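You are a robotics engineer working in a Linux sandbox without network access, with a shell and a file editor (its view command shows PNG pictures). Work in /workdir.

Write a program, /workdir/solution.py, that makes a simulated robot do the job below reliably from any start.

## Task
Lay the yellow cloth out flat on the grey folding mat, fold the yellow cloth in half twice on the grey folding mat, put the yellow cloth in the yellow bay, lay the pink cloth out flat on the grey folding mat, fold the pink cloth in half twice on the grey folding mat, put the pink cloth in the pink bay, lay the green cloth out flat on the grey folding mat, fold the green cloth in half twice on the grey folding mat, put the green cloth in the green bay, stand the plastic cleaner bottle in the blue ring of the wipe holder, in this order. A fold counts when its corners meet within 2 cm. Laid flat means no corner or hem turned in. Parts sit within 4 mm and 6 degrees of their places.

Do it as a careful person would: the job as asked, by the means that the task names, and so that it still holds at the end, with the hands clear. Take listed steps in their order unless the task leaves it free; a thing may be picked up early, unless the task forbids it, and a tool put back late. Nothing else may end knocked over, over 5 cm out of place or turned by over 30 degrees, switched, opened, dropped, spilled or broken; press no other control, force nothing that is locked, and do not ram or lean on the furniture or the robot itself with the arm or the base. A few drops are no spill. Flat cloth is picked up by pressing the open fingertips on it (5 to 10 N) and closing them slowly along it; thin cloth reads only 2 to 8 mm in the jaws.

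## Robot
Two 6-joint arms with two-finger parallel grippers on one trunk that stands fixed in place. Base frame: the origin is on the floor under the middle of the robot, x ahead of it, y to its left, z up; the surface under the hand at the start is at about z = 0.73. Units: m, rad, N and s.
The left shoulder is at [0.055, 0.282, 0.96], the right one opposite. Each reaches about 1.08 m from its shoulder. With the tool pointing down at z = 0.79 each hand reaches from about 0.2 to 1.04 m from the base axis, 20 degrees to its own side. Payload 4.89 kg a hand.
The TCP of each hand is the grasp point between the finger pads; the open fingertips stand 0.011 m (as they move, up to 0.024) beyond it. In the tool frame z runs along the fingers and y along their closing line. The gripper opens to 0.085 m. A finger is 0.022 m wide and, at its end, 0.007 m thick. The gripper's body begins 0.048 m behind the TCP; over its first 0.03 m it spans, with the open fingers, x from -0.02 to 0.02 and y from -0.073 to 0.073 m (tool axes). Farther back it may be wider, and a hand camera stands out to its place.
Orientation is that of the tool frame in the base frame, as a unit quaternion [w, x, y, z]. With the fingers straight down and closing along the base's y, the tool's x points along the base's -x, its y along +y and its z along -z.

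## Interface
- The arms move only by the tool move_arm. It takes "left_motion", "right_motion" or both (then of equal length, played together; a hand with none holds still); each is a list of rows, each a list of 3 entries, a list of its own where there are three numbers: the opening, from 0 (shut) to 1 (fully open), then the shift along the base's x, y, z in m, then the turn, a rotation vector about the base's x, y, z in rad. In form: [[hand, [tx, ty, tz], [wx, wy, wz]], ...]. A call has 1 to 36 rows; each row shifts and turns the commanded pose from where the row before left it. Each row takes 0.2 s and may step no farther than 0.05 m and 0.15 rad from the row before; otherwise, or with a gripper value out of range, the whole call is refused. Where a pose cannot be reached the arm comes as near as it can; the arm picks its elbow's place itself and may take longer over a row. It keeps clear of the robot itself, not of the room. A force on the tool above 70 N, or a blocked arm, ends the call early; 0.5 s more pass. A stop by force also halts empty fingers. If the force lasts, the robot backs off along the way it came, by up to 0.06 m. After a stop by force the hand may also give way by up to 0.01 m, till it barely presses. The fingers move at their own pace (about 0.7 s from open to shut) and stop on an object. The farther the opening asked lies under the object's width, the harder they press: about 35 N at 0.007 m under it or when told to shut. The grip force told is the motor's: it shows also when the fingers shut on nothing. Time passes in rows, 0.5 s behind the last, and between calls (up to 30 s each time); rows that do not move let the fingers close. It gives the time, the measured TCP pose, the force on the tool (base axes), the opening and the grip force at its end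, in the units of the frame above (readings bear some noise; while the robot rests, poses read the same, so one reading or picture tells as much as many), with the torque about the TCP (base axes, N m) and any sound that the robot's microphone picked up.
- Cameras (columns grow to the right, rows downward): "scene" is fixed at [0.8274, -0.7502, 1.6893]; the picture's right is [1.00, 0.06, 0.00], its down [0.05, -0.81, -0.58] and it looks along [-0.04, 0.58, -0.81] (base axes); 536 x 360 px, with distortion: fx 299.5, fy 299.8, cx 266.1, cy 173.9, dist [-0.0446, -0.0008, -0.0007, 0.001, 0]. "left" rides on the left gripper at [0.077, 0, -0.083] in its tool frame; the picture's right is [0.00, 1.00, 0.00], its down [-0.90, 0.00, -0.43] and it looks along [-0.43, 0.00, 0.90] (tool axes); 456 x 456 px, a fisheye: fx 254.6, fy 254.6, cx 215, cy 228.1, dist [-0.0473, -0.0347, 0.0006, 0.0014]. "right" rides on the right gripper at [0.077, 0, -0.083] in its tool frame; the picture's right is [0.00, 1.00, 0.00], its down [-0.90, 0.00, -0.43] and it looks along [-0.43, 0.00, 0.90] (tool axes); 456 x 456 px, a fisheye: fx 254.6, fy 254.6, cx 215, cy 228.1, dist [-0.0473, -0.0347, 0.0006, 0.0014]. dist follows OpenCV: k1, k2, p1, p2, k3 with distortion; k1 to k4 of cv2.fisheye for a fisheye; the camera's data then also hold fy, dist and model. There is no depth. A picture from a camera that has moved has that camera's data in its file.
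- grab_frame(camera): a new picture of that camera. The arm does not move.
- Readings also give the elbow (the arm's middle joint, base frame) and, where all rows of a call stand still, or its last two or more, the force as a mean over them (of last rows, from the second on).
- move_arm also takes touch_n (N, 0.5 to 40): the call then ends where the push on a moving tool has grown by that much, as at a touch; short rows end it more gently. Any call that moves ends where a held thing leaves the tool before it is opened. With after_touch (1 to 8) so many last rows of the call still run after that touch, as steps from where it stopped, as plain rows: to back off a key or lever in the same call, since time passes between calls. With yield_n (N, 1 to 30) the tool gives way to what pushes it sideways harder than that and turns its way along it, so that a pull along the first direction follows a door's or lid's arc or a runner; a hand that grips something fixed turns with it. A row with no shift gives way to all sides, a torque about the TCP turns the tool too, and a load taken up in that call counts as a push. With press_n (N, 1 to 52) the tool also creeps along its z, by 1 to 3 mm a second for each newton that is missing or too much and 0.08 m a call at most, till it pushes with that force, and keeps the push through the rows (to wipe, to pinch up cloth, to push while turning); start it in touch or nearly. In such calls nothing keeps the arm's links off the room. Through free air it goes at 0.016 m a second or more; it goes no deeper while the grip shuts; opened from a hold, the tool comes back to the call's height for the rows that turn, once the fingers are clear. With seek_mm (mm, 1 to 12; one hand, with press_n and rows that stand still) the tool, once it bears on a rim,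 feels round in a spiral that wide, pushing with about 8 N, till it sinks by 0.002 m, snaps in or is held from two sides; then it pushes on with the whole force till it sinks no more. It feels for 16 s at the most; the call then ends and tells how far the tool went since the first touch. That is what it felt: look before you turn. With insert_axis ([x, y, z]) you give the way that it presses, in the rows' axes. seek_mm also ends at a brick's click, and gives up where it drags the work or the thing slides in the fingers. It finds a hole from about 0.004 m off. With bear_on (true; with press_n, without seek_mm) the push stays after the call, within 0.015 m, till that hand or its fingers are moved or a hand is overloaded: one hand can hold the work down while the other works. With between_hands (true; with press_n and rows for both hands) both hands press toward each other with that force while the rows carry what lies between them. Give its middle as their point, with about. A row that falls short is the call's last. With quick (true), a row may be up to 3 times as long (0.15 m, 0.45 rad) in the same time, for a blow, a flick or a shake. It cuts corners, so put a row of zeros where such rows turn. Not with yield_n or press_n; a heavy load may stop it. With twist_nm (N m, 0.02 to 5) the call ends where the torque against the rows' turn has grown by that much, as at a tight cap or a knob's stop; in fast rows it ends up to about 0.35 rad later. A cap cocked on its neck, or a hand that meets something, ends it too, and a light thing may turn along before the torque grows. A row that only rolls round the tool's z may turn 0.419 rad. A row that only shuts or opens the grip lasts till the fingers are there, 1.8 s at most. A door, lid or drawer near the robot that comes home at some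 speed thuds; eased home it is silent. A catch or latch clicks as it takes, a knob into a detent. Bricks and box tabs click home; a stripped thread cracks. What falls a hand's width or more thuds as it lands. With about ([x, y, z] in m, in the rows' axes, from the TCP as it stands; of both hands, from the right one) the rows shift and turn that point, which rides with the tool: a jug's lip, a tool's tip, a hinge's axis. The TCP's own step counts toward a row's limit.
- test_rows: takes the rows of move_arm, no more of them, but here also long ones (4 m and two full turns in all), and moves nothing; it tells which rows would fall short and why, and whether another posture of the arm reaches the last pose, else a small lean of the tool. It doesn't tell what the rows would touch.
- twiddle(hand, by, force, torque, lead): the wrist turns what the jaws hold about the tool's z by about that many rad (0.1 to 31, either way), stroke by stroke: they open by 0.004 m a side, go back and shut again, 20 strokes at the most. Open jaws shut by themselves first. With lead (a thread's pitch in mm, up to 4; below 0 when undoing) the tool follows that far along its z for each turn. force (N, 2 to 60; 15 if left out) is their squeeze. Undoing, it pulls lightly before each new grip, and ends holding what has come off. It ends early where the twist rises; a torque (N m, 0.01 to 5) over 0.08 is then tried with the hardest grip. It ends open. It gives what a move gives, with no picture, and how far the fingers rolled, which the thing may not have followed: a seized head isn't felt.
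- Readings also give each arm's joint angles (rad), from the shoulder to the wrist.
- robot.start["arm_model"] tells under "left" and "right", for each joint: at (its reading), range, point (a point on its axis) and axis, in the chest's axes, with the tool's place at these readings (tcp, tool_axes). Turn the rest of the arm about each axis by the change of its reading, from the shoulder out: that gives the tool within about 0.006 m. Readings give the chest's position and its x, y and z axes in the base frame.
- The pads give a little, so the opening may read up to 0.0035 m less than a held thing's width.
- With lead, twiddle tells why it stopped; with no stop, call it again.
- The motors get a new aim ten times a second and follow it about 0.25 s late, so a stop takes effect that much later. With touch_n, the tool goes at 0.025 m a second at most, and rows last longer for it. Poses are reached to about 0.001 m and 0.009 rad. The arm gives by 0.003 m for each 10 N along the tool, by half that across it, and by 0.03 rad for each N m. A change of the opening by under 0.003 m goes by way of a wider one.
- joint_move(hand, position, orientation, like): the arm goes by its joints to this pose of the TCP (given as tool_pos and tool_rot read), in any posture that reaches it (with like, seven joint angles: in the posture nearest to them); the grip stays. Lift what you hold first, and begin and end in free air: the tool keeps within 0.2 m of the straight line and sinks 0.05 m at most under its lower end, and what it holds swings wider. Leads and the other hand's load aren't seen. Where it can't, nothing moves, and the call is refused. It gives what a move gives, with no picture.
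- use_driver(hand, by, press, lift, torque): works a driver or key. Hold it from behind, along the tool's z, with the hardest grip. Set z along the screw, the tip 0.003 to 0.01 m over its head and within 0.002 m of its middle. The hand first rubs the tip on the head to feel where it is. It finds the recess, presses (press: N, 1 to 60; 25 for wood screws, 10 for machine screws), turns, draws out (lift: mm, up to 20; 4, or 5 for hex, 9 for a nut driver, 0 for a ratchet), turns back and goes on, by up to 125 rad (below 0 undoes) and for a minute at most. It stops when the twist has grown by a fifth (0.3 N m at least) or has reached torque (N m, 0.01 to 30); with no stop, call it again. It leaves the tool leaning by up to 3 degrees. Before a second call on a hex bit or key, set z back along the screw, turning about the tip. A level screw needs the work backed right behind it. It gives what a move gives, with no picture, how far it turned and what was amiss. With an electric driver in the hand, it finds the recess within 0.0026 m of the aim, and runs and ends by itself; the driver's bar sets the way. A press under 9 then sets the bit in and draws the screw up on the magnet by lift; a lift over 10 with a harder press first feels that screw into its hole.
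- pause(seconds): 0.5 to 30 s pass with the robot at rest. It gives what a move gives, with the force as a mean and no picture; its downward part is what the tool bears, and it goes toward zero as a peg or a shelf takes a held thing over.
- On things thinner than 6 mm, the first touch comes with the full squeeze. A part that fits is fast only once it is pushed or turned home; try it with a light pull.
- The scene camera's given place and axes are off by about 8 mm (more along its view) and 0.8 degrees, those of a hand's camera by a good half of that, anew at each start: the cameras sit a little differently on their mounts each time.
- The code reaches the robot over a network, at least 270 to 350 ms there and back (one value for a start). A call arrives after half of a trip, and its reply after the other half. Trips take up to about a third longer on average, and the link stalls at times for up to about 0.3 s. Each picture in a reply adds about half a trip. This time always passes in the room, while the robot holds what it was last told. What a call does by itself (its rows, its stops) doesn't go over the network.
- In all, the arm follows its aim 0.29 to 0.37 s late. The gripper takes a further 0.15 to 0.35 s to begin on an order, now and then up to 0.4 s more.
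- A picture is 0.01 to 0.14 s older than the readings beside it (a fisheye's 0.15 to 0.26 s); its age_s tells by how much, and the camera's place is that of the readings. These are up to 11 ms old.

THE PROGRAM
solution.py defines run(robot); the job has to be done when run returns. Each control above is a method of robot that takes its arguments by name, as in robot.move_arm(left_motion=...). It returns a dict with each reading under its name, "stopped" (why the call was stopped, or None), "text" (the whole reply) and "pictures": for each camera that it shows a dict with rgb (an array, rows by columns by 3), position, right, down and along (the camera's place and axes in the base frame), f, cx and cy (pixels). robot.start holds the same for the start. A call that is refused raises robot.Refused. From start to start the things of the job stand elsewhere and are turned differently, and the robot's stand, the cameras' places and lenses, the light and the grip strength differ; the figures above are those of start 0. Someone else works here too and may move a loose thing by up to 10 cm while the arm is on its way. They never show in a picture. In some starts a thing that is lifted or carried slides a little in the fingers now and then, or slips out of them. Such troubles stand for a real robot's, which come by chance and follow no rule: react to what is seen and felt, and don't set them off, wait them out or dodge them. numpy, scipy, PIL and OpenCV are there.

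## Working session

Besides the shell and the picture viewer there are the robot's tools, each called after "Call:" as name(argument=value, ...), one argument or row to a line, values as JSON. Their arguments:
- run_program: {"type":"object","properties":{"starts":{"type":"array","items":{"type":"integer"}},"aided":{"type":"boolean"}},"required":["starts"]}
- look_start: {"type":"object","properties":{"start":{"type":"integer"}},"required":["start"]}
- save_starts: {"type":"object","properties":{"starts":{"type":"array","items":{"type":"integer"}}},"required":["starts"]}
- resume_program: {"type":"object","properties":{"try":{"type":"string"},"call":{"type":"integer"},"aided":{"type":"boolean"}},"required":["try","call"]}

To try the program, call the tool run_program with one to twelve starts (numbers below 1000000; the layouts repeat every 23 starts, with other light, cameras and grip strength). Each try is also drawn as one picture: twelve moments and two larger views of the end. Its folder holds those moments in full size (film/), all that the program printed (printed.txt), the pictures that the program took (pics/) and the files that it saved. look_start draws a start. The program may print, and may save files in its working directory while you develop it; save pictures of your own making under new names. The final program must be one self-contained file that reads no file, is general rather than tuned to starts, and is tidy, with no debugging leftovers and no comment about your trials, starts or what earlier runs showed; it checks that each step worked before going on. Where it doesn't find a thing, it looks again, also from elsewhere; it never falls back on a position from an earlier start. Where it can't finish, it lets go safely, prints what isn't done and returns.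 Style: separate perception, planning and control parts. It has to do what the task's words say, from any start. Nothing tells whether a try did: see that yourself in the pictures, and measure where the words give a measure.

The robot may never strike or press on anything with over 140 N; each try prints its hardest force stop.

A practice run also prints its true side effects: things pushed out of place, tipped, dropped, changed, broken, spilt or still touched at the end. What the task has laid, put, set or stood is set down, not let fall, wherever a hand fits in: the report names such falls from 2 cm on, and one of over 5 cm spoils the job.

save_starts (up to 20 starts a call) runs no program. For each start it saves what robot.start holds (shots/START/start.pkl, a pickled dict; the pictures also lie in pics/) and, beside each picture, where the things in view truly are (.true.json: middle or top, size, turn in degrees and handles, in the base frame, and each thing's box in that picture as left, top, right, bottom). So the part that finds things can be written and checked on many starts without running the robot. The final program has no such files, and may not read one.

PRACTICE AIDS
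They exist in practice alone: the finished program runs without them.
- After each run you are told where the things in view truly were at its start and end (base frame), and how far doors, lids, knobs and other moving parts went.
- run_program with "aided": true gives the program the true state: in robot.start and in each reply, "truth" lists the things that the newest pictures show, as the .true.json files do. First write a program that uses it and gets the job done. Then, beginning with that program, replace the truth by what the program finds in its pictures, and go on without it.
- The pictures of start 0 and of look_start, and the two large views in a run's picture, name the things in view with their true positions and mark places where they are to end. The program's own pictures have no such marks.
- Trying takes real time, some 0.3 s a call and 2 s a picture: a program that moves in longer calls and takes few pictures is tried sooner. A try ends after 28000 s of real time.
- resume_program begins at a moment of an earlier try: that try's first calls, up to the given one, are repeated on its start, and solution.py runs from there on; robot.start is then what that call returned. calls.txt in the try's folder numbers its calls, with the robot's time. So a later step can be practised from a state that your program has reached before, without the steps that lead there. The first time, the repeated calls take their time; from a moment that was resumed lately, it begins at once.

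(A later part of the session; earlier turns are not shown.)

```bash
cd /workdir && cat src/3_planning.py
```

```text
# ======================================================================================
# Planning
# ======================================================================================

OPEN = 0.085
SHOULDER = {hand: np.array([0.06, 0.42 * SIDE[hand], 0.96]) for hand in HANDS}
UPPER_ARM, FOREARM, WRIST_OFFSET, WRIST_LINK, TOOL_LENGTH = 0.425, 0.392, 0.134, 0.1, 0.242
YAW_RANGE = 2.6             # how far a hand may be turned from its arm's heading
SHELF = np.array([0.775, 0.5])      # the arms stay out of the room beyond this x and y
LEVEL = np.zeros(2)

# Balls that cover a hand with its camera: x, y, z in the tool frame, and the radius.
HAND_BALLS = np.array([[0, 0.018, 0, 0.02], [0, -0.018, 0, 0.02], [0, 0.048, -0.055, 0.025],
                       [0, -0.048, -0.055, 0.025], [0, 0, -0.1, 0.048], [0, 0, -0.16, 0.048],
                       [0.072, 0, -0.1, 0.038], [-0.04, 0, -0.125, 0.038], [0, 0, -0.26, 0.062]])


def tip_length(gap):
    """How far the fingertips stand beyond the TCP."""
    return 0.024 - 0.013 * (gap / OPEN) ** 2.5


def lean_matrix(lean):
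    return cv2.Rodrigues(np.array([lean[1], -lean[0], 0.0]))[0]


@dataclass
class Pose:
    """A hand pointing down, turned by yaw, its fingers then swung toward lean by |lean| rad.

    The fingers close across heading(yaw); the camera sits behind them, seen along that heading.
    """
    pos: np.ndarray
    yaw: float
    gap: float
    lean: np.ndarray

    @classmethod
    def measured(cls, position, quaternion, gap, near_yaw):
        axes = Rotation.from_quat(np.roll(quaternion, -1)).as_matrix()
        lean = unit(axes[:2, 2]) * np.arccos(np.clip(-axes[2, 2], -1, 1))
        yaw = bearing(-lean_matrix(lean).T @ axes[:, 0])
        return cls(np.array(position, float), near_yaw + wrap(yaw - near_yaw), gap, lean)

    @property
    def axes(self):
        c, s = heading(self.yaw)
        return lean_matrix(self.lean) @ np.array([[-c, -s, 0], [-s, c, 0], [0, 0, -1]])

    @property
    def axis(self):
        return -lean_matrix(self.lean)[:, 2]

    @property
    def tip(self):
        return self.pos + tip_length(self.gap) * self.axis

    def moved(self, shift=0.0, gap=None):
        return replace(self, pos=self.pos + shift, gap=self.gap if gap is None else gap)

    def toward(self, goal, share):
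        return Pose(self.pos + share * (goal.pos - self.pos), self.yaw + share * (goal.yaw - self.yaw),
                    goal.gap, self.lean + share * (goal.lean - self.lean))


def arm_heading(hand, point):
    out = point[:2] - SHOULDER[hand][:2]
    return bearing(out) + SIDE[hand] * np.arcsin(WRIST_OFFSET / max(norm(out), 0.14))


def wrist_points(hand, pose):
    """The three wrist joints, from the hand back to the forearm."""
    axis = pose.axis
    flange = pose.pos - TOOL_LENGTH * axis
    x, y = perp(heading(arm_heading(hand, flange)))
    middle = flange - WRIST_LINK * unit([-axis[2] * y, axis[2] * x, axis[0] * y - axis[1] * x])
    return flange, middle, middle + SIDE[hand] * WRIST_OFFSET * np.array([x, y, 0])


def spare_reach(hand, pose):
    return UPPER_ARM + FOREARM - norm(wrist_points(hand, pose)[2] - SHOULDER[hand])


def arm_balls(hand, pose):
    """Balls that cover a hand, its wrist and its forearm."""
    flange, middle, wrist = wrist_points(hand, pose)
    span, back = norm(SHOULDER[hand] - wrist), unit(SHOULDER[hand] - wrist)
    cosine = min((FOREARM ** 2 + span ** 2 - UPPER_ARM ** 2) / (2 * FOREARM * span), 1)
    forearm = cosine * back + np.sqrt(1 - cosine ** 2) * unit(UP - back[2] * back)
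    links = [flange, middle, (middle + wrist) / 2, wrist] + [wrist + s * forearm for s in (0.08, 0.16, 0.24)]
    return (np.vstack([pose.pos + HAND_BALLS[:, :3] @ pose.axes.T, links]),
            np.r_[HAND_BALLS[:, 3], np.full(len(links), 0.062)])


def reaching(hand, tip, yaw, gap, lean=LEVEL, way=None, spare=0.012):
    """The pose with the fingertips at tip, leaned further (toward way) as far as the reach needs."""
    way = heading(arm_heading(hand, tip)) if way is None else way
    for extra in np.arange(0, 1.0, 0.03):
        pose = Pose(tip, yaw, gap, lean + extra * way)
        pose = pose.moved(-tip_length(gap) * pose.axis)
        if spare_reach(hand, pose) >= spare:
            break
    return pose


def steps(poses, stages, stride=0.045):
    """Both hands' poses, row by row, through the stages; a stage maps hands to their next poses."""
    for stage in stages:
        goal = {**poses, **stage}
        count = int(np.ceil(max(max(norm(goal[h].pos - poses[h].pos) / stride, 1,
                                    (abs(goal[h].yaw - poses[h].yaw) + norm(goal[h].lean - poses[h].lean)) / 0.145)
                                for h in HANDS)))
        for i in range(1, count + 1):
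            yield {hand: poses[hand].toward(goal[hand], i / count) for hand in HANDS}
        poses = goal


def lay_track(hang, brush):
    """The fingertips' distance from their end and their height while they lay hanging cloth down.

    The track starts flat enough for the surface to brush the hem backward.
    """
    return [(hang + brush, hang + 0.02), (hang + brush - 0.07, hang - 0.03), (0.025, 0.02), (0.0, 0.003)]


@dataclass
class Grip:
    """A pinch. Its directions are those at pick-up; they turn with the hand."""
    xy: np.ndarray          # where the fingertips meet
    ridge: np.ndarray       # along the pleat that they raise
    facing: np.ndarray      # what has to point forward when the cloth is laid
    gap: float
    stroke: np.ndarray = None       # draws the pleat flat on letting go
    inward: np.ndarray = field(default_factory=lambda: np.zeros(2))     # the step to a second try


@dataclass
class Handling:
    """One go at a cloth. Approach, lift and lay are lists of stages."""
    grips: dict
    approach: list
    lift: list
    lay: list
    strokes: dict           # with which the hands flatten their pleats as they let go
    stretch: float = 0.0    # how far two hands may part to pull the cloth taut before they lay it


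class Planner:
    """Finds poses and paths that the arms can reach without meeting each other, the bottle or the shelf."""

    def __init__(self):
        self.mat = None
        self.cap = None
        self.random = np.random.default_rng(0)

    # ------------------------------------------------------------ free motion

    def clear(self, poses):
        balls = {hand: arm_balls(hand, pose) for hand, pose in poses.items()}
        for hand, (points, radii) in balls.items():
            pose = poses[hand]
            if spare_reach(hand, pose) < 0.002 or abs(pose.yaw - arm_heading(hand, pose.pos)) > YAW_RANGE:
                return False
            if (norm(np.maximum(SHELF - points[:, :2], 0)) < radii + 0.005).any():
                return False
            if self.cap is not None:
                over = np.maximum(points[:, 2] - self.cap[2], 0)
                if (np.hypot(norm(points[:, :2] - self.cap[:2]), over) < radii + 0.035).any():
                    return False
        if len(balls) < 2:
            return True
        (a, a_radii), (b, b_radii) = balls.values()
        return (norm(a[:, None] - b) - a_radii[:, None] - b_radii).min() > 0.012

    def passable(self, poses, stages):
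        return all(self.clear(row) for row in list(steps(poses, stages))[:0:-2])

    def park(self, hand):
        return reaching(hand, np.array([0.6, 0.42 * SIDE[hand] - 0.04, TABLE_Z + 0.27]), 0.0, OPEN)

    def route(self, poses, goal):
        """Stages through free air to the goal, or None."""
        parked = {hand: self.park(hand) for hand in HANDS}
        for via in ([], *([{hand: pose}] for hand, pose in goal.items()), [parked]):
            if self.passable(poses, via + [{**poses, **goal}]):
                return via + [{**poses, **goal}]
        return None

    def lookout(self, hand, xy, yaw=0.0, height=0.235):
        return reaching(hand, at(xy, TABLE_Z + height), yaw, OPEN)

    def watch(self):
        """Both hands over the mat, where their cameras see all of it."""
        return {hand: self.lookout(hand, self.mat.centre + [0.01, 0.11 * SIDE[hand]]) for hand in HANDS}

    def calibration_poses(self):
        return [{hand: self.lookout(hand, self.mat.centre + [-0.06, apart * SIDE[hand]], yaw * SIDE[hand], height)
                 for hand in HANDS} for apart, yaw, height in ((0.16, 0.9, 0.26), (0.13, -0.9, 0.19))]

    def viewpoints(self, xy):
        """The nearer hand and two goals from which its camera sees a spot, with the other hand away."""
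        hand = "left" if xy[1] > self.mat.centre[1] else "right"
        middle = np.clip(xy, [0.6, -0.6], [0.92, SHELF[1] - 0.18])
        return hand, [{hand: self.lookout(hand, middle + [0, side * SIDE[hand]]), OTHER[hand]: self.park(OTHER[hand])}
                      for side in (0.07, -0.07)]

    # ------------------------------------------------------------ pinching and laying

    def pinch_poses(self, hand, grip):
        """The poses just over the cloth in which a hand can make this grip, with both fingers level."""
        ahead = arm_heading(hand, grip.xy)
        for yaw in ahead + wrap(bearing(grip.ridge) + np.array([0, np.pi]) - ahead):
            way = heading(ahead + wrap(yaw - ahead, np.pi))
            pose = reaching(hand, at(grip.xy, self.mat.z + 0.003), yaw, grip.gap, way=way, spare=0.006)
            if norm(pose.lean) < 0.45 and self.clear({hand: pose}):
                yield pose.moved(0.011 * np.sin(norm(pose.lean)) * UP)

    def approach(self, poses, pinches):
        over = {hand: reaching(hand, pose.tip + 0.07 * UP, pose.yaw, pose.gap, pose.lean) for hand, pose in pinches.items()}
        stages = self.route(poses, {**{hand: self.park(hand) for hand in HANDS}, **over})
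        return stages and stages + [{hand: pose.moved(-0.01 * pose.axis) for hand, pose in pinches.items()}, pinches]

    def laying(self, ends, way, hang, brush, lean=0.0, z=None):
        """Stages that lay cloth toward way; ends maps each hand to its last place and its yaw."""
        z = self.mat.z if z is None else z
        return [{hand: reaching(hand, at(xy - back * way, z + height), yaw, 0.0, -way * lean * (1 - back / (hang + brush)))
                 for hand, (xy, yaw) in ends.items()} for back, height in lay_track(hang, brush)]

    def handling(self, poses, grips, pinches, lay, via=(), **extras):
        """The whole go from these pinches to this lay, or None where the arms cannot do it."""
        if not (self.clear(pinches) and all(self.clear(stage) for stage in lay)):
            return None
        rise = min(0.12, min(pose.tip[2] for pose in lay[0].values()) - self.mat.z)
        lift = [{hand: reaching(hand, pose.tip + rise * UP, pose.yaw, 0.0, pose.lean) for hand, pose in pinches.items()},
                *via, lay[0]]
        approach = self.approach(poses, pinches)
        if approach and self.passable(approach[-3], approach[-2:] + lift + lay[1:]):
            strokes = {hand: turned(grip.stroke, lay[-1][hand].yaw - pinches[hand].yaw)
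                       for hand, grip in grips.items() if grip.stroke is not None}
            return Handling(grips, approach, lift, lay[1:], strokes, **extras)
        return None

    # ------------------------------------------------------------ laying flat

    def lanes(self):
        """The end and the direction of each line along which a cloth can be drawn out over the mat."""
        for slant, side in product((0.65, -0.65, 0.0), (1, -1)):
            way = side * heading(self.mat.yaw + np.pi / 2 + slant)
            middle = self.mat.point(-0.01, 0.005) if slant else self.mat.point(-0.05, 0.045)
            yield middle + 0.18 * way, way

    def trail(self, poses, grip, cloth):
        """One hand lifts the cloth and draws it out in a line, so that its corners show."""
        options = []
        for hand, (end, way) in product(HANDS, self.lanes()):
            crowded = min(cloth.room(end - back * way) for back in (0, 0.1, 0.2, 0.3, 0.36)) < 0.07
            turn = wrap(bearing(way) - bearing(grip.facing))
            for pose in self.pinch_poses(hand, grip):
                cost = (abs(turn) + 0.5 * abs(pose.yaw) + 6 * norm(pose.lean) + 5 * norm(end - 0.37 * way - grip.xy)
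                        + 5 * crowded + 20 * max(self.mat.outside(end), 0))
                options.append((cost, hand, pose, end, way, pose.yaw + turn))
        for _, hand, pose, end, way, yaw in sorted(options, key=lambda option: option[0]):
            found = self.handling(poses, {hand: grip}, {hand: pose}, self.laying({hand: (end, yaw)}, way, 0.335, 0.035))
            if found:
                log('trail', hand, way, 'flip', grip.facing @ grip.stroke < 0 if grip.stroke is not None else None)  #DBG
                return found
        return None

    def spread(self, poses, pair, hang, span):
        """Two hands lift the cloth and lay it over the mat, pulled taut up to a span, same side up."""
        across = perp(heading(self.mat.yaw))
        for left, right in sorted((pair, pair[::-1]), key=lambda order: order[1].xy[1] - order[0].xy[1]):
            grips = {"left": left, "right": right}
            line, middle = left.xy - right.xy, (left.xy + right.xy) / 2
            turn, half = wrap(bearing(across) - bearing(line)), norm(line) / 2
            if abs(turn) > 1.95:
                continue
            side = np.sign(cross(left.facing + right.facing, line))
            way = side * heading(self.mat.yaw)
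            spin = {hand: turn + wrap(bearing(way) - bearing(grip.facing) - turn) for hand, grip in grips.items()}
            choices = product(*(self.pinch_poses(hand, grip) for hand, grip in grips.items()))
            for choice in sorted(choices, key=lambda two: abs(two[0].yaw + 0.6) + abs(two[1].yaw - 0.6)):
                pinches = dict(zip(HANDS, choice))
                ends = {hand: (self.mat.point(0.075 * side - 0.012, half * SIDE[hand]), pose.yaw + spin[hand])
                        for hand, pose in pinches.items()}
                lay = self.laying(ends, way, hang, 0.045)
                top = sum(pose.tip for pose in lay[0].values()) / 2
                via = [{hand: reaching(hand, (1 - s) * at(middle, self.mat.z + 0.14) + s * top
                                       + at(SIDE[hand] * half * heading(bearing(line) + s * turn), 0),
                                       pose.yaw + s * spin[hand], 0.0) for hand, pose in pinches.items()}
                       for s in (0.35, 0.7) if abs(turn) > 0.4]
                found = self.handling(poses, grips, pinches, lay, via, stretch=max(span - 2 * half, 0))
                if found:
                    log('spread', side, 'turn', turn, spin)  #DBG
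                    return found
        return None

    def flatten(self, poses, cloth, unrest):
        """The most promising next go at a cloth that is not flat; unrest mixes in chance."""
        options = list(flattening_options(cloth))
        ranks = [option.score * np.exp(unrest * self.random.standard_normal()) for option in options]
        log('options', [(o.kind, round(float(o.score), 2)) for o in sorted(options, key=lambda o: -o.score)[:6]])  #DBG
        for i in np.argsort(ranks)[::-1][:25]:
            option = options[i]
            if len(option.grips) == 2:
                found = self.spread(poses, option.grips, 0.22, option.span)
            else:
                found = self.trail(poses, option.grips[0], cloth)
            if found:
                log('chosen', option.kind + '%.2f' % option.score, {h: (np.round(g.xy, 3).tolist(), round(float(bearing(g.ridge)), 2)) for h, g in found.grips.items()})  #DBG
                return found
        return None

    # ------------------------------------------------------------ folding and putting away

    def first_fold(self, poses, cloth):
        """Both hands lift the cloth by its middle line and lay it down doubled, crease toward the robot."""
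        ahead, across = heading(self.mat.yaw), perp(heading(self.mat.yaw))
        quad = cloth.quad
        middles = {hand: quad.middles[np.argmax(SIDE[hand] * quad.normals @ across)] for hand in HANDS}
        line = middles["left"] - middles["right"]
        inward = {hand: -SIDE[hand] * unit(line) for hand in HANDS}
        grips = {hand: Grip(middles[hand] + 0.015 * inward[hand], unit(line), -ahead, 0.03, inward=0.008 * inward[hand])
                 for hand in HANDS}
        for choice in product(*(self.pinch_poses(hand, grips[hand]) for hand in HANDS)):
            pinches = dict(zip(HANDS, choice))
            turn = wrap(bearing(across) - bearing(line))
            ends = {hand: (self.mat.point(-0.085, SIDE[hand] * (norm(line) / 2 - 0.015)), pose.yaw + turn)
                    for hand, pose in pinches.items()}
            found = self.handling(poses, grips, pinches, self.laying(ends, -ahead, 0.11, 0.07, OPT.get('lean1', 0.6)))
            if found:
                return found
        return None

    def single(self, poses, grip, end, way, hang, brush, lean, z=None):
        """The right hand lifts the cloth at a grip and lays it down toward way."""
        for pose in sorted(self.pinch_poses("right", grip), key=lambda pose: abs(pose.yaw)):
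            yaw = pose.yaw + wrap(bearing(way) - bearing(grip.facing))
            found = self.handling(poses, {"right": grip}, {"right": pose},
                                  self.laying({"right": (end, yaw)}, way, hang, brush, lean, z))
            if found:
                return found
        return None

    def second_fold(self, poses, cloth):
        """One hand lifts the doubled cloth by its middle and lays it down, crease toward the bays."""
        way = -perp(heading(self.mat.yaw))
        facing = cloth.quad.normals[np.argmax(cloth.quad.normals @ way)]
        grip = Grip(cloth.quad.centre, perp(facing), facing, OPT.get('gap2', 0.04))
        return self.single(poses, grip, self.mat.point(-0.02, -0.065), way, 0.105, 0.07, OPT.get('lean2', 0.6))

    def stow(self, poses, cloth, bay):
        """One hand lifts the folded cloth by its crease and lays it in the middle of its bay."""
        side = np.argmax(cloth.quad.normals @ -perp(heading(self.mat.yaw)))
        facing = cloth.quad.normals[side]
        way = bay.normals()[np.argmax(bay.normals() @ facing)]
        grip = Grip(cloth.quad.middles[side] - 0.014 * facing, perp(facing), facing, 0.04)
        return self.single(poses, grip, bay.centre + 0.045 * way, way, 0.11, 0.05, 0.3, bay.z)

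    # ------------------------------------------------------------ the bottle

    def bottle_pose(self, xy, foot, gap, lean):
        """The right hand round the body of an upright bottle whose foot is at this height."""
        yaw = arm_heading("right", xy) + 0.03
        return Pose(at(xy, foot + 0.078), yaw, gap, lean * heading(yaw))

    def bottle_lean(self, xy):
        """The least lean with which the right hand reaches the bottle and can lift it, or None."""
        for lean in np.arange(0.75, 1.05, 0.025):
            if all(spare_reach("right", self.bottle_pose(xy, TABLE_Z + rise, OPEN, lean)) > 0.003 for rise in (0, 0.03)):
                return lean
        return None


@dataclass
class Option:
    """A way to take hold of a cloth: one grip to trail it by, or two to spread it by."""
    score: float
    grips: list
    span: float = 0.0       # up to which two hands may part
    kind: str = ''  #DBG


def corner_grip(tip, facing):
    """A pleat along the line that halves a corner."""
    out = tip.outward
    return Grip(tip.xy - OPT.get('inset', 0.02) * out, out, facing, OPT.get('gap', 0.028), 0.014 * out, -0.007 * out)


def hem_grip(xy, out, facing):
    """A pleat across a hem, just inside it."""
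    return Grip(xy - 0.009 * out, out, facing, OPT.get('gap', 0.028), 0.008 * out, -0.006 * out)


def peg_grip(xy, front, aside):
    """A pleat along the front hem, right at its end: the cloth then hangs at its full width, as if pegged out."""
    gap = OPT.get('gap', 0.028)
    return Grip(xy - (gap / 2 + 0.007) * front - 0.011 * aside, aside, front, gap,
                0.025 * front + 0.003 * aside, -0.005 * (front + aside))


def corner_beliefs(cloth):
    """Each tip with the belief (0..1) that it is one of the cloth's four corners."""
    for tip in cloth.tips:
        pleated = 0.45 * bell(tip.angle - 0.8, 0.35) * min(tip.straight / 0.025, 1)
        # Only a corner gets this far from the rest of the cloth.
        far_out = 0.7 * np.clip((norm(cloth.outline - tip.xy).max() / CLOTH_SIDE - 1.12) / 0.15, 0, 1)
        belief = 1 - (1 - max(tip.cornerness, pleated, 0.04)) * (1 - far_out * (tip.angle < 2.1))
        yield belief * (1.0 if cloth.room(tip.xy - 0.02 * tip.outward) > 0.035 else 0.1), tip


def pair_option(cloth, a, b, belief):
    """Spreading the cloth by two tips, taken for the ends of one hem."""
    distance, along = norm(a.xy - b.xy), unit(a.xy - b.xy)
    front = perp(along) * np.sign(cross(along, a.xy - cloth.centre))
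    border = cloth.border(a.xy, b.xy)
    bulge = (cloth.outline[border] - a.xy) @ front
    score = (belief * (0.25 + 0.75 * bell(max(bulge.max(), 0), 0.03)) * (0.4 + 0.6 * bell(distance - CLOTH_SIDE, 0.04))
             * (0.6 + 0.4 * np.mean(cloth.shade[border] < 0.12)))
    grips = []
    for tip, aside in ((a, along), (b, -along)):
        hem, flank = sorted(tip.legs, key=lambda leg: leg @ aside)
        if abs(tip.angle - np.pi / 2) < 0.35 and tip.straight > 0.02 and hem @ aside < -0.5 and flank @ front < 0:
            own_front = unit(-flank + np.sign(perp(hem) @ -flank) * perp(hem))
            grips.append(peg_grip(tip.xy, own_front, perp(own_front) * np.sign(perp(own_front) @ -hem)))
        else:
            grips.append(corner_grip(tip, turned(tip.outward, np.pi / 4 * np.sign(cross(aside, front)))))
    taut = distance > 0.97 * CLOTH_SIDE and np.abs(bulge).max() < 0.006
    return Option(score, grips, 0.0 if taut else 1.3 * CLOTH_SIDE,
                  kind='P' + ''.join('p' if abs(g.ridge @ g.facing) < 0.1 else 'd' for g in grips),  #DBG
                  )


def kite_options(cloth, head, tail, belief):
    """Spreading a drawn-out cloth by one end and by a hem near the other, which lets a free corner hang lowest."""
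    for way in (1, -1):
        run = cloth.run(tail, way)
        length = norm(run[-1] - run[0])
        if length > 0.045:
            i = max(min(len(run) - 20, 150), 35)
            out = -way * perp(unit(run[min(i + 9, len(run) - 1)] - run[i - 9]))
            along = unit(head.xy - run[i])
            front = perp(along) * np.sign(perp(along) @ out)
            yield Option(0.5 * belief * (0.4 + 0.6 * bell(tail.angle - np.pi / 2, 0.4)) * min(0.3 + length / 0.14, 1.2),
                         [corner_grip(head, front), hem_grip(run[i], out, front)], 1.36 * CLOTH_SIDE,
                         kind='K',  #DBG
                         )


def flattening_options(cloth):
    cover = cloth.area / CLOTH_SIDE ** 2
    crumpled = np.clip((0.72 - cover) / 0.2, 0.1, 1)
    corners = list(corner_beliefs(cloth))
    for belief, tip in corners:
        yield Option((0.03 + 0.18 * belief) * crumpled, [corner_grip(tip, OPT.get('flip', -1) * tip.outward)],
                     kind='T',  #DBG
                     )
    for angle in (0.0, 0.8, -0.8):
        yield Option(0.002, [Grip(cloth.centre, heading(angle), heading(angle), 0.04)],
                     kind='C',  #DBG
                     )
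    for (belief_a, a), (belief_b, b) in combinations(corners, 2):
        distance, belief = norm(a.xy - b.xy) / CLOTH_SIDE, np.sqrt(belief_a * belief_b)
        if 0.72 < distance < 1.1:
            yield pair_option(cloth, a, b, belief * (0.6 + cover))
        elif distance > 1.14:
            yield from kite_options(cloth, a, b, belief * crumpled)
            yield from kite_options(cloth, b, a, belief * crumpled)
```

```bash
cd /workdir && cat src/4_control.py dev/x9.py dev/build.py dev/mock.py dev/seq.py dev/lib.py dev/zoom.py
```

```text
# ======================================================================================
# Control
# ======================================================================================

class Setback(Exception):
    """A step did not work out."""


class Arms:
    """Plays stages on the robot and keeps track of the commanded poses."""

    def __init__(self, robot):
        self.robot = robot
        self.reading = robot.start
        self.mounts = {camera: np.zeros(6) for camera in (*HANDS, "scene")}
        self.poses = {hand: Pose.measured(self.reading[hand + "_tool_pos"], self.reading[hand + "_tool_rot"], OPEN, 0.0)
                      for hand in HANDS}
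        self.n = 0; self.t0 = time.time(); self.tag = ''  #DBG

    def gap(self, hand):
        return self.reading[hand + "_finger_gap"]

    def measured(self, hand):
        pose = self.poses[hand]
        return Pose.measured(self.reading[hand + "_tool_pos"], self.reading[hand + "_tool_rot"], pose.gap, pose.yaw)

    def move(self, *stages, hands=HANDS, settle=False, stride=0.045, **options):
        """Returns whether a touch that was asked for ended the move; any other early end is a setback."""
        track = [self.poses, *steps(self.poses, [*stages, *[{}] * (2 * settle)], stride)]
        for first in range(0, len(track) - 1, 36):
            part = track[first:first + 37]
            rows = {hand + "_motion": [self.row(a[hand], b[hand]) for a, b in zip(part, part[1:])] for hand in hands}
            try:
                self.reading = self.robot.move_arm(**rows, **options)
            except self.robot.Refused as refusal:
                raise Setback(f"a move was refused: {refusal}") from refusal
            self.poses = dict(part[-1])
            stopped = self.reading["stopped"]
            r = self.reading  #DBG
            log('t', r['time_s'], 'real', int(time.time() - self.t0), 'rows', len(part) - 1, options, [l[:150] for l in r['text'].split('\n') if not l.startswith(('left_', 'right_', 'chest', 'time_s', 'left joints', 'right joints', 'truth'))])  #DBG
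            for h in hands: log('    ', h, r[h + '_tool_pos'], 'err', np.round(1000 * (np.array(r[h + '_tool_pos']) - self.poses[h].pos), 1), 'yaw %.2f lean %.2f' % (self.poses[h].yaw, norm(self.poses[h].lean)), 'F', r[h + '_ft_force'], 'gap', r[h + '_finger_gap'], r[h + '_finger_force'])  #DBG
            astray = any(norm(self.measured(hand).pos - self.poses[hand].pos) > 0.02 for hand in hands)
            at_rest = settle and first + 37 >= len(track)
            if stopped or astray or at_rest or "press_n" in options:
                for hand in hands:
                    give = 0.0003 * max(self.reading[hand + "_ft_force"][2], 0) * ("press_n" in options)
                    self.poses[hand] = self.measured(hand).moved(-give * UP)
            if stopped and "touch_n" in options and "as was asked" in stopped:
                return True
            if stopped or (astray and "press_n" not in options):
                raise Setback(stopped or "a hand fell short of its goal")
        return False

    @staticmethod
    def row(a, b):
        turn = cv2.Rodrigues(b.axes @ a.axes.T)[0].ravel()
        return [float(min(b.gap / OPEN, 1)), (b.pos - a.pos).tolist(), turn.tolist()]

    def look(self, camera):
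        picture = self.robot.grab_frame(camera=camera)["pictures"][camera]
        self.n += 1; log('look', self.n, camera, self.tag)  #DBG
        pickle.dump({'pic': picture, 'mount': self.mounts[camera]}, open('f%03d_%s_%s.pkl' % (self.n, camera, self.tag), 'wb'))  #DBG
        return View(camera, picture, self.mounts[camera])


class Job:
    """The steps of the job, each checked before the next."""

    def __init__(self, robot):
        self.arms = Arms(robot)
        self.plan = Planner()
        self.bays = {}

    # ------------------------------------------------------------ moving and looking

    def go(self, goal, first=()):
        """Takes the stages in first, then a free way to the goal, and comes to rest."""
        poses = self.arms.poses
        for stage in first:
            poses = {**poses, **stage}
        route = self.plan.route(poses, goal)
        if route is None:
            if first:
                self.arms.move(*first)
            raise Setback("there is no free way for the hands")
        self.arms.move(*first, *route, settle=True)

    def views_from(self, goal, cameras=HANDS):
        if any(norm(pose.pos - self.arms.poses[hand].pos) + abs(pose.yaw - self.arms.poses[hand].yaw) > 0.03
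               for hand, pose in goal.items()):
            self.go(goal)
        return [self.arms.look(camera) for camera in cameras]

    def views_of(self, xy):
        hand, goals = self.plan.viewpoints(xy)
        goals.sort(key=lambda goal: norm(goal[hand].pos - self.arms.poses[hand].pos))
        return [self.views_from(goal, [hand])[0] for goal in goals]

    def search(self, finder, views, what):
        """What finder makes of the views at hand, else of views from further places over the table."""
        found = finder(views)
        for ahead, left in ((0.75, 0.15), (0.92, 0.15), (0.75, 0.33), (0.92, 0.42), (0.7, 0.55)):
            if found is None:
                goal = {hand: self.plan.lookout(hand, [ahead, min(left * SIDE[hand], 0.36)], height=0.28) for hand in HANDS}
                found = finder(self.views_from(goal, (*HANDS, "scene")))
        if found is None:
            raise Setback(f"the {what} is not to be seen")
        return found

    def survey(self):
        """Finds the mat and the bays and calibrates the hand cameras on the mat's edges."""
        def first(finder):
            return lambda views: next((found for found in map(finder, views) if found is not None), None)

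        self.arms.tag = 'cal'  #DBG
        scene = self.arms.look("scene")
        self.plan.mat = self.search(first(find_mat), [scene], "mat")
        views = [view for goal in self.plan.calibration_poses() for view in self.views_from(goal)]
        self.plan.mat, mounts = calibrate(views, first(find_mat)(views) or self.plan.mat)
        self.arms.mounts.update(mounts)
        log('mat', self.plan.mat, mounts)  #DBG
        for colour in CLOTHS:
            self.bays[colour] = self.search(first(lambda view: find_bay(view, colour)), views + [scene], colour + " bay")
        self.arms.tag = 'bays'  #DBG
        close = self.views_of(np.mean([bay.centre for bay in self.bays.values()], axis=0) + [0.05, 0])
        for colour, bay in self.bays.items():
            nearest_first = sorted(close, key=lambda view: norm(view.place[:2] - bay.centre))
            self.bays[colour] = first(lambda view: find_bay(view, colour))(nearest_first) or bay
        self.plan.cap = find_cap(views + close + [scene])
        log('bays', self.bays, 'cap', self.plan.cap)  #DBG

    def see(self, colour):
        """The cloth of this colour as it lies now."""
        mat, hidden = self.plan.mat, list(self.bays.values())
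        views = self.views_from(self.plan.watch())
        cap = find_cap(views)
        self.plan.cap = self.plan.cap if cap is None else cap
        spot = self.search(lambda seen: spot_cloth(seen, colour, hidden), views, colour + " cloth")
        if mat.outside(spot) > 0.0:
            views = self.views_of(spot)
        cloth = find_cloth(views, colour, Grid(spot, 0.25, 0.001), mat.z, hidden)
        if cloth is None:
            raise Setback(f"the {colour} cloth is not where it was spotted")
        q = cloth.quad  #DBG
        log('SEE', self.arms.tag, 'area %.4f' % cloth.area, 'centre', q.centre, 'sides', q.sides, 'gaps', q.gaps, 'stray', q.stray, 'skew', q.skew, 'yaw', wrap(bearing(q.normals[0]), np.pi / 2))  #DBG
        return cloth

    # ------------------------------------------------------------ handling cloth

    def pinch(self, handling):
        """Presses the open fingertips on the cloth and shuts them; a miss is tried again further in."""
        arms = self.arms
        arms.move(*handling.approach, settle=True)
        targets = handling.approach[-1]
        for _ in range(2):
            mode, force, hands = OPT.get('close', 'A'), OPT.get('force', 9), list(targets)
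            if mode == 'A':
                arms.move(targets, {}, {}, {hand: pose.moved(gap=0.0) for hand, pose in targets.items()}, hands=hands, press_n=force)
            elif mode == 'C':
                arms.move(targets, {}, {}, {hand: pose.moved(gap=0.008) for hand, pose in targets.items()}, hands=hands, press_n=force)
                arms.move({hand: arms.measured(hand).moved(0.0005 * UP, 0.0) for hand in hands}, {}, {}, hands=hands)
            else:
                arms.move(targets, {}, {}, *[{hand: pose.moved(at(0.0003 * (-1) ** i * handling.grips[hand].ridge, 0), pose.gap * (1 - i / 6))
                                              for hand, pose in targets.items()} for i in range(1, 7)], {}, hands=hands, press_n=force)
            targets = {hand: pose.moved(at(handling.grips[hand].inward, 0))
                       for hand, pose in targets.items() if arms.gap(hand) < 0.0013}
            log('PINCH', {h: arms.gap(h) for h in handling.grips})  #DBG
            if not targets:
                return
            arms.move({hand: arms.poses[hand].moved(0.012 * UP) for hand in targets},
                      {hand: pose.moved(0.012 * UP) for hand, pose in targets.items()}, {}, {}, targets, hands=list(targets))
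        raise Setback("the fingers shut on nothing")

    def handle(self, handling):
        """Pinches the cloth up, lays it down, lets go and brings the hands back over the mat."""
        arms, hands = self.arms, list(handling.grips)
        self.pinch(handling)
        if OPT.get('peek'): [arms.look(h) for h in hands]  #DBG
        arms.move(*handling.lift, hands=hands)
        lay = handling.lay
        if handling.stretch > 0:
            top = dict(arms.poses)
            apart = {hand: SIDE[hand] * unit(top["left"].tip - top["right"].tip) for hand in HANDS}
            arms.move({hand: top[hand].moved(apart[hand] * handling.stretch / 2) for hand in HANDS}, touch_n=2.0)
            gained = sum((arms.poses[hand].pos - top[hand].pos) @ apart[hand] for hand in HANDS) / 2
            log('STRETCH', norm(arms.poses['left'].tip - arms.poses['right'].tip), gained)  #DBG
            lay = [{hand: pose.moved(apart[hand] * max(gained - OPT.get('relax', 0.002), 0)) for hand, pose in stage.items()} for stage in lay]
        if OPT.get('peek'): arms.look('scene')  #DBG
        if any(arms.gap(hand) < 0.001 for hand in hands):
            raise Setback("the cloth slipped out")
        arms.move(*lay, hands=hands)
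        self.release(hands, handling.strokes)

    def release(self, hands, strokes=None):
        arms = self.arms
        held = {hand: arms.poses[hand] for hand in hands}
        if strokes:
            opened = {hand: pose.moved(gap=OPT.get('gap', 0.028) + 0.004) for hand, pose in held.items()}
            arms.move({}, {}, opened, {hand: pose.moved(at(strokes[hand], 0)) for hand, pose in opened.items()},
                      hands=hands, stride=0.007, press_n=OPT.get('press', 4))
            stages = []
        else:
            stages = [{hand: pose.moved(0.01 * np.sin(norm(pose.lean)) * UP, arms.gap(hand) + 0.016) for hand, pose in held.items()}, {}, {}, {}]
        poses = {**arms.poses, **(stages[0] if stages else {})}
        back = {hand: poses[hand].moved(-0.03 * poses[hand].axis) for hand in hands}
        up = {hand: reaching(hand, pose.tip + 0.06 * UP, pose.yaw, pose.gap, pose.lean) for hand, pose in back.items()}
        self.go(self.plan.watch(), [*stages, back, up])

    def recover(self):
        """After a setback: lays down what a hand still holds and clears the hands."""
        arms = self.arms
        holding = [hand for hand in HANDS if arms.poses[hand].gap == 0 and arms.gap(hand) > 0.001
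                   and arms.poses[hand].tip[2] > TABLE_Z + 0.04]
        free = {hand: arms.poses[hand].moved(gap=0.04) for hand in HANDS if hand not in holding[:1]}
        raised = {hand: reaching(hand, at(pose.tip, max(pose.tip[2], TABLE_Z + 0.15)), pose.yaw, pose.gap, pose.lean)
                  for hand, pose in {**arms.poses, **free}.items()}
        arms.move(free, {}, {}, raised)
        for hand in holding[:1]:
            end, way = list(self.plan.lanes())[4 + (hand == "right")]
            lane = self.plan.laying({hand: (end, arms.poses[hand].yaw)}, way, 0.335, 0.035)
            self.go({OTHER[hand]: self.plan.park(OTHER[hand]), **lane[0]})
            arms.move(*lane[1:], hands=[hand])
            self.release([hand])

    def attempt(self, handling):
        try:
            if handling is None:
                raise Setback("no grip on the cloth can be reached")
            self.handle(handling)
        except Setback as setback:
            log('SETBACK', setback)  #DBG
            self.recover()

def run(robot):
    job = Job(robot)
    k = int(round(robot.start['pictures']['scene']['f'] * 100))
    rng = np.random.default_rng(k)
    colour = rng.choice(['yellow', 'yellow', 'pink'])
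    OPT.update(flip=-1, lean1=rng.choice([0.0, 0.6]), lean2=rng.choice([0.0, 0.6]), press=4, gap=rng.choice([0.024, 0.03]))
    job.plan.random = rng
    log(colour, OPT)
    job.survey()
    for i in range(10):
        job.arms.tag = 'a%d' % i
        OPT['close'] = rng.choice(['A', 'C', 'D']); log('MODE', OPT['close'])
        cloth = job.see(colour); q = cloth.quad
        if cloth.area > 0.0575 and q.gaps.max() < 0.012 and q.stray < 0.009 and job.plan.mat.outside(q.corners).max() < 0: break
        if i >= 7 and cloth.area > 0.054: break
        if i == 9: return
        job.attempt(job.plan.flatten(job.arms.poses, cloth, 0.1))
    OPT['peek'] = 1; OPT['close'] = 'A'
    job.arms.tag = 'p1'
    job.attempt(job.plan.first_fold(job.arms.poses, cloth))
    job.arms.tag = 'f1'; cloth = job.see(colour); job.arms.tag = 'p2'
    job.attempt(job.plan.second_fold(job.arms.poses, cloth))
    job.arms.tag = 'f2'; cloth = job.see(colour); job.arms.tag = 'p3'
    job.attempt(job.plan.stow(job.arms.poses, cloth, job.bays[colour]))
    job.arms.tag = 'bay'; job.views_of(job.bays[colour].centre)
"""python3 dev/build.py [experiment.py | final] -> solution.py"""
import sys, glob, re
src = ''.join(open(f).read() for f in sorted(glob.glob('/workdir/src/[1-9]_*.py')))
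arg = sys.argv[1] if len(sys.argv) > 1 else ''
if arg == 'final':
    src = ''.join(l for l in src.splitlines(True) if not l.rstrip().endswith('#DBG'))
    assert 'OPT' not in src and 'log(' not in src.replace('np.log(', '')
else:
    src += (open(arg).read() if arg else '') + open('/workdir/dev/guard.py').read()
open('/workdir/solution.py', 'w').write(src); print(len(src.splitlines()), 'lines')
"""Kinematic stand-in for the robot: checks row limits and reach, draws a flat world. For smoke tests only."""
import sys, os, pickle, json, runpy, tempfile, shutil
import numpy as np, cv2
from scipy.spatial.transform import Rotation as R
B=runpy.run_path('/workdir/dev/base.py')
class Refused(Exception): pass
COL={'pink':(190,100,130),'green':(60,140,80),'yellow':(190,160,40)}
sq=lambda c,h:np.array(c)+np.array(h)*np.array([[1,1],[1,-1],[-1,-1],[-1,1]])
BAY={'yellow':[0.903,-0.335],'pink':[0.725,-0.335],'green':[0.725,-0.513]}
PILE={'yellow':[0.74,0.22],'pink':[0.97,0.2],'green':[0.814,0.395]}
KITE=np.array([[0.745,-0.2],[0.82,0.06],[0.75,0.14],[0.68,0.07]])
SEQ=[None,KITE,np.array([[0.88,-0.18],[0.85,0.06],[0.72,0.12],[0.63,-0.1]]),sq([0.785,-0.055],0.125),sq([0.775,-0.055],[0.062,0.125]),sq([0.775,-0.055],0.062),'bay']
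class Mock:
    Refused=Refused
    def __init__(s,k=0):
        s.start=pickle.load(open(f'/workdir/shots/{k}/start.pkl','rb'))
        T={t['name']:t for t in json.load(open(f'/workdir/shots/{k}/pics/000_scene.true.json'))['things']}
        s.bottle=np.array([*T['plastic cleaner bottle']['centre'][:2],0.73]); s.inhand=None
        s.p={h:np.array(s.start[h+'_tool_pos']) for h in B['HANDS']}
        s.R={h:R.from_quat(np.roll(s.start[h+'_tool_rot'],-1)) for h in B['HANDS']}
        s.g={h:1 for h in B['HANDS']}; s.t=0; s.stage={c:0 for c in COL}; s.held=None
        s.G=B['Grid']([0.9,0],np.array([0.5,0.8]),0.001); s.draw()
    def shape(s,c):
        P=SEQ[min(s.stage[c],6)]
        return np.array(PILE[c])+0.075*np.array([[1,0.1],[0,-1],[-1,0],[0.1,1]]) if P is None else sq(BAY[c],0.062) if isinstance(P,str) else P
    def draw(s):
        w=np.full(s.G.shape+(3,),85,np.uint8)
        def poly(P,c): cv2.fillPoly(w,[np.round(s.G.px(np.array(P))).astype(np.int32)],c)
        poly(sq([0.795,-0.055],0.165),(175,175,172)); poly(sq([0.814,-0.424],0.184),(200,200,200))
        for c,p in BAY.items(): poly(sq(p,0.083),COL[c]); poly(sq(p,0.068),(200,200,200))
        for c in COL: poly(s.shape(c),COL[c])
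        s.w=w
    def reply(s,stopped=None,**kw):
        r=dict(stopped=stopped,text='',time_s=round(s.t,1),pictures={})
        for h in s.p:
            r[h+'_tool_pos']=s.p[h].tolist(); r[h+'_tool_rot']=np.roll(s.R[h].as_quat(),1).tolist()
            r[h+'_ft_force']=r[h+'_mean force']=[0,0,6.0 if 'press_n' in kw else 0]; r[h+'_moment']=[0,0,0]
            r[h+'_finger_gap']=max(s.g[h]*0.085,0.049 if s.inhand is not None and h=='right' else 0.0025); r[h+'_finger_force']=30*(s.g[h]==0)
        return r
    def move_arm(s,left_motion=None,right_motion=None,**kw):
        M={h:m for h,m in (('left',left_motion),('right',right_motion)) if m is not None}
        assert len({len(m) for m in M.values()})==1
        json.dumps([M,kw]); n=len(next(iter(M.values()))); assert 1<=n<=36
        worst={h:1 for h in M}; near=1; stopped=None
        for i in range(n):
            for h,m in M.items():
                g,d,w=m[i]; assert 0<=g<=1 and np.linalg.norm(d)<=0.05 and np.linalg.norm(w)<=0.15,(m[i])
                if 'touch_n' in kw and len(M)==2: d=np.array(d)*0.2; stopped='as much as was asked'
                s.p[h]=s.p[h]+d; s.R[h]=R.from_rotvec(w)*s.R[h]
                if s.inhand is not None and h=='right':
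                    s.bottle=s.p[h]+s.inhand
                    if s.bottle[2]<0.735 and 'touch_n' in kw: s.p[h][2]+=0.735-s.bottle[2]; s.bottle[2]=0.735; stopped='as much as was asked'
                    if g>0.6: s.inhand=None
                elif h=='right' and g<0.55<s.g[h] and np.linalg.norm(s.p[h][:2]-s.bottle[:2])<0.02: s.inhand=s.bottle-s.p[h]
                elif g==0 and s.g[h]>0: s.held=min(COL,key=lambda c:np.linalg.norm(s.shape(c).mean(0)-s.p[h][:2]))
                elif g>0 and s.g[h]==0 and s.held: s.stage[s.held]+=1; s.held=None; s.draw()
                s.g[h]=g; worst[h]=min(worst[h],B['reach_margin'](h,s.p[h],s.R[h]))
            near=min(near,np.linalg.norm(s.p['left']-s.p['right']))
        s.t+=0.2*n+1.2
        for h in M:
            if worst[h]<0.001: print('t',round(s.t,1),'REACH',h,round(worst[h],3),s.p[h].round(3))
        if near<0.14: print('t',round(s.t,1),'NEAR',near)
        return s.reply(stopped,**kw)
    def pause(s,seconds): s.t+=seconds; return s.reply()
    def grab_frame(s,camera):
        pic=dict(s.start['pictures'][camera]); s.t+=0.5
        if camera!='scene':
            T=s.R[camera]; pic['position']=s.p[camera]+T.apply([0.077,0,-0.083]); pic['right']=T.apply([0,1,0]); pic['down']=T.apply([-0.903,0,-0.4296]); pic['along']=T.apply([-0.4296,0,0.903])
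        v=B['View'](pic); H,W=pic['rgb'].shape[:2]
        m=s.G.px(v.on_plane(np.indices((H,W))[::-1].reshape(2,-1).T,0.733)).reshape(H,W,2).astype(np.float32)
        im=cv2.remap(s.w,m,None,cv2.INTER_LINEAR)
        def cyl(c,r,z0,z1,col):
            P=np.array([[c[0]+r*np.cos(a),c[1]+r*np.sin(a),z] for a in np.arange(0,6.3,0.2) for z in (z0,z1)])
            if (B['unit'](P[0]-v.place)@v.axes[2])>0.4: cv2.fillPoly(im,[cv2.convexHull(np.round(v.project(P)*8).astype(np.int32))],col,shift=3)
        cyl([0.903,-0.513],0.035,0.735,0.77,(25,85,150)); b=s.bottle; cyl(b,0.025,b[2],b[2]+0.1,(200,200,200)); cyl(b,0.0125,b[2]+0.11,b[2]+0.132,(200,50,15))
        pic['rgb']=im
        return dict(pictures={camera:pic},stopped=None,text='')
if __name__=='__main__':
    d='/tmp/mock'; shutil.rmtree(d,ignore_errors=True); os.makedirs(d); os.chdir(d)
    m=Mock(int(sys.argv[1]))
    runpy.run_path('/workdir/solution.py')['run'](m); print('t',round(m.t),m.stage,m.bottle.round(3))
    if os.path.exists('log.txt'):
        L=open('log.txt').read()
        if 'Traceback' in L: print(L[L.index('Traceback'):])
        print(''.join(l for l in L.splitlines(True) if 'SETBACK' in l),end='')
"""python3 dev/seq.py RUN STEP COLS starts... : one top view per SEE, with the grips chosen next"""
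exec(open('/workdir/dev/lib.py').read())
run,step,cols=sys.argv[1],float(sys.argv[2]),int(sys.argv[3]); ims=[];lab=[]
for k in sys.argv[4:]:
    k,_,pat=k.partition(':')
    L=logtext(run,k).splitlines(); n0=len(ims)
    for i,l in enumerate(L):
        if not l.startswith('SEE') or not re.search(pat,l.split()[1]): continue
        looks=[int(x.split()[1]) for x in L[:i] if x.startswith('look')][-2:]
        v=load(glob.glob(f'/workdir/runs/{run}_start{k}/f{looks[0]:03d}_*.pkl')[0])
        c=np.array(eval(re.search(r'centre (\[.*?\])',l).group(1))); c=np.array([0.785,-0.045]) if len([x for x in L[:i] if x.startswith('look') and x.split()[-1]==l.split()[1]])==2 else c
        D=Grid(c,[0.175,0.195],step); im=ortho(v,D); t=''
        for x in L[i+1:]:
            if x.startswith('SEE'): break
            if x.startswith('chosen'):
                for h,(p,a) in eval(x[x.index('{'):]).items():
                    p=np.array(p); q=lambda u:tuple(np.round(D.pixels(u)).astype(int).tolist())
                    cv2.line(im,q(p-0.014*perp(heading(a))),q(p+0.014*perp(heading(a))),(255,0,0) if h=='left' else (0,0,255),2)
                t+=' '+x.split()[1]
            if x.startswith('PINCH'): t+=' g'+'/'.join('%.1f'%(1000*g) for g in eval(x[6:]).values())
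            if x.startswith('STRETCH'): t+=' D%d'%(1000*float(x.split()[1]))
            if x.startswith('SETBACK'): t+=' X'
        cv2.putText(im,t,(0,im.shape[0]-5),0,0.42,(255,255,255),2,cv2.LINE_AA); cv2.putText(im,t,(0,im.shape[0]-5),0,0.42,(0,0,0),1,cv2.LINE_AA)
        ims.append(im); lab.append(k+' '+l.split()[1]+' '+l.split()[3][2:])
    if not pat:
        while len(ims)%cols: ims.append(ims[0]*0); lab.append('')
save(ims,cols,lab)
import sys,glob,os,re
sys.path.insert(0,'/workdir/dev'); from montage import montage
os.chdir('/tmp')
exec(''.join(open(f).read() for f in sorted(glob.glob('/workdir/src/[1-3]_*.py'))))
def log(*a): pass
MAT=Square(np.array([0.795,-0.055]),0,0.33,0.733); HOLD=[Square(np.array(c),0,0.166,0.735) for c in ([0.903,-0.335],[0.725,-0.335],[0.725,-0.513])]
def load(f):
    d=pickle.load(open(f,'rb')); return View(os.path.basename(f).split('_')[1],d['pic'],d['mount'])
def files(run,k,tag='*'): return sorted(glob.glob(f'/workdir/runs/{run}_start{k}/f[0-9]*_{tag}.pkl'))
def logtext(run,k): return open(f'/workdir/runs/{run}_start{k}/log.txt').read()
def ortho(v,D,z=0.734): return np.ascontiguousarray(D.warp(v,z).astype(np.uint8)[...,::-1])
def save(ims,cols,lab): cv2.imwrite('/workdir/view/m.png',montage(ims,cols,lab))
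"""python3 dev/zoom.py RUN STEP COLS k:tag[:x,y,half] ..."""
exec(open('/workdir/dev/lib.py').read())
run,step,cols=sys.argv[1],float(sys.argv[2]),int(sys.argv[3]); ims=[];lab=[]
for a in sys.argv[4:]:
    k,tag,*r=a.split(':'); x,y,h=eval(r[0]) if r else (0.785,-0.055,0.155)
    V=[load(f) for f in files(run,k,tag) if 'scene' not in f][-2:]; D=Grid([x,y],h,step)
    if r: im=ortho(min(V,key=lambda v:norm(v.place[:2]-[x,y])),D)
    else:
        A,B=[ortho(v,D) for v in V]; im=np.hstack([A[:,:A.shape[1]//2],B[:,A.shape[1]//2:]])
    g=im.astype(np.float32); im=np.clip(g+1.0*(g-cv2.GaussianBlur(g,(0,0),6)),0,255).astype(np.uint8)
    ims.append(im); lab.append(a)
save(ims,cols,lab)
```

```bash
cd /workdir && python3 dev/build.py dev/x9.py && for k in 0 3 7; do python3 dev/mock.py $k; done; cat dev/guard.py
```

```text
1338 lines
t 158 {'pink': 0, 'green': 0, 'yellow': 6} [ 1.09 -0.19  0.73]
t 154 {'pink': 6, 'green': 0, 'yellow': 0} [ 1.048 -0.154  0.73 ]
t 161 {'pink': 0, 'green': 0, 'yellow': 6} [ 1.047 -0.223  0.73 ]

_run = run
def run(robot):
    import traceback
    try: _run(robot)
    except Exception as e:
        log(traceback.format_exc()); print('EXC', repr(e)[:100])
```

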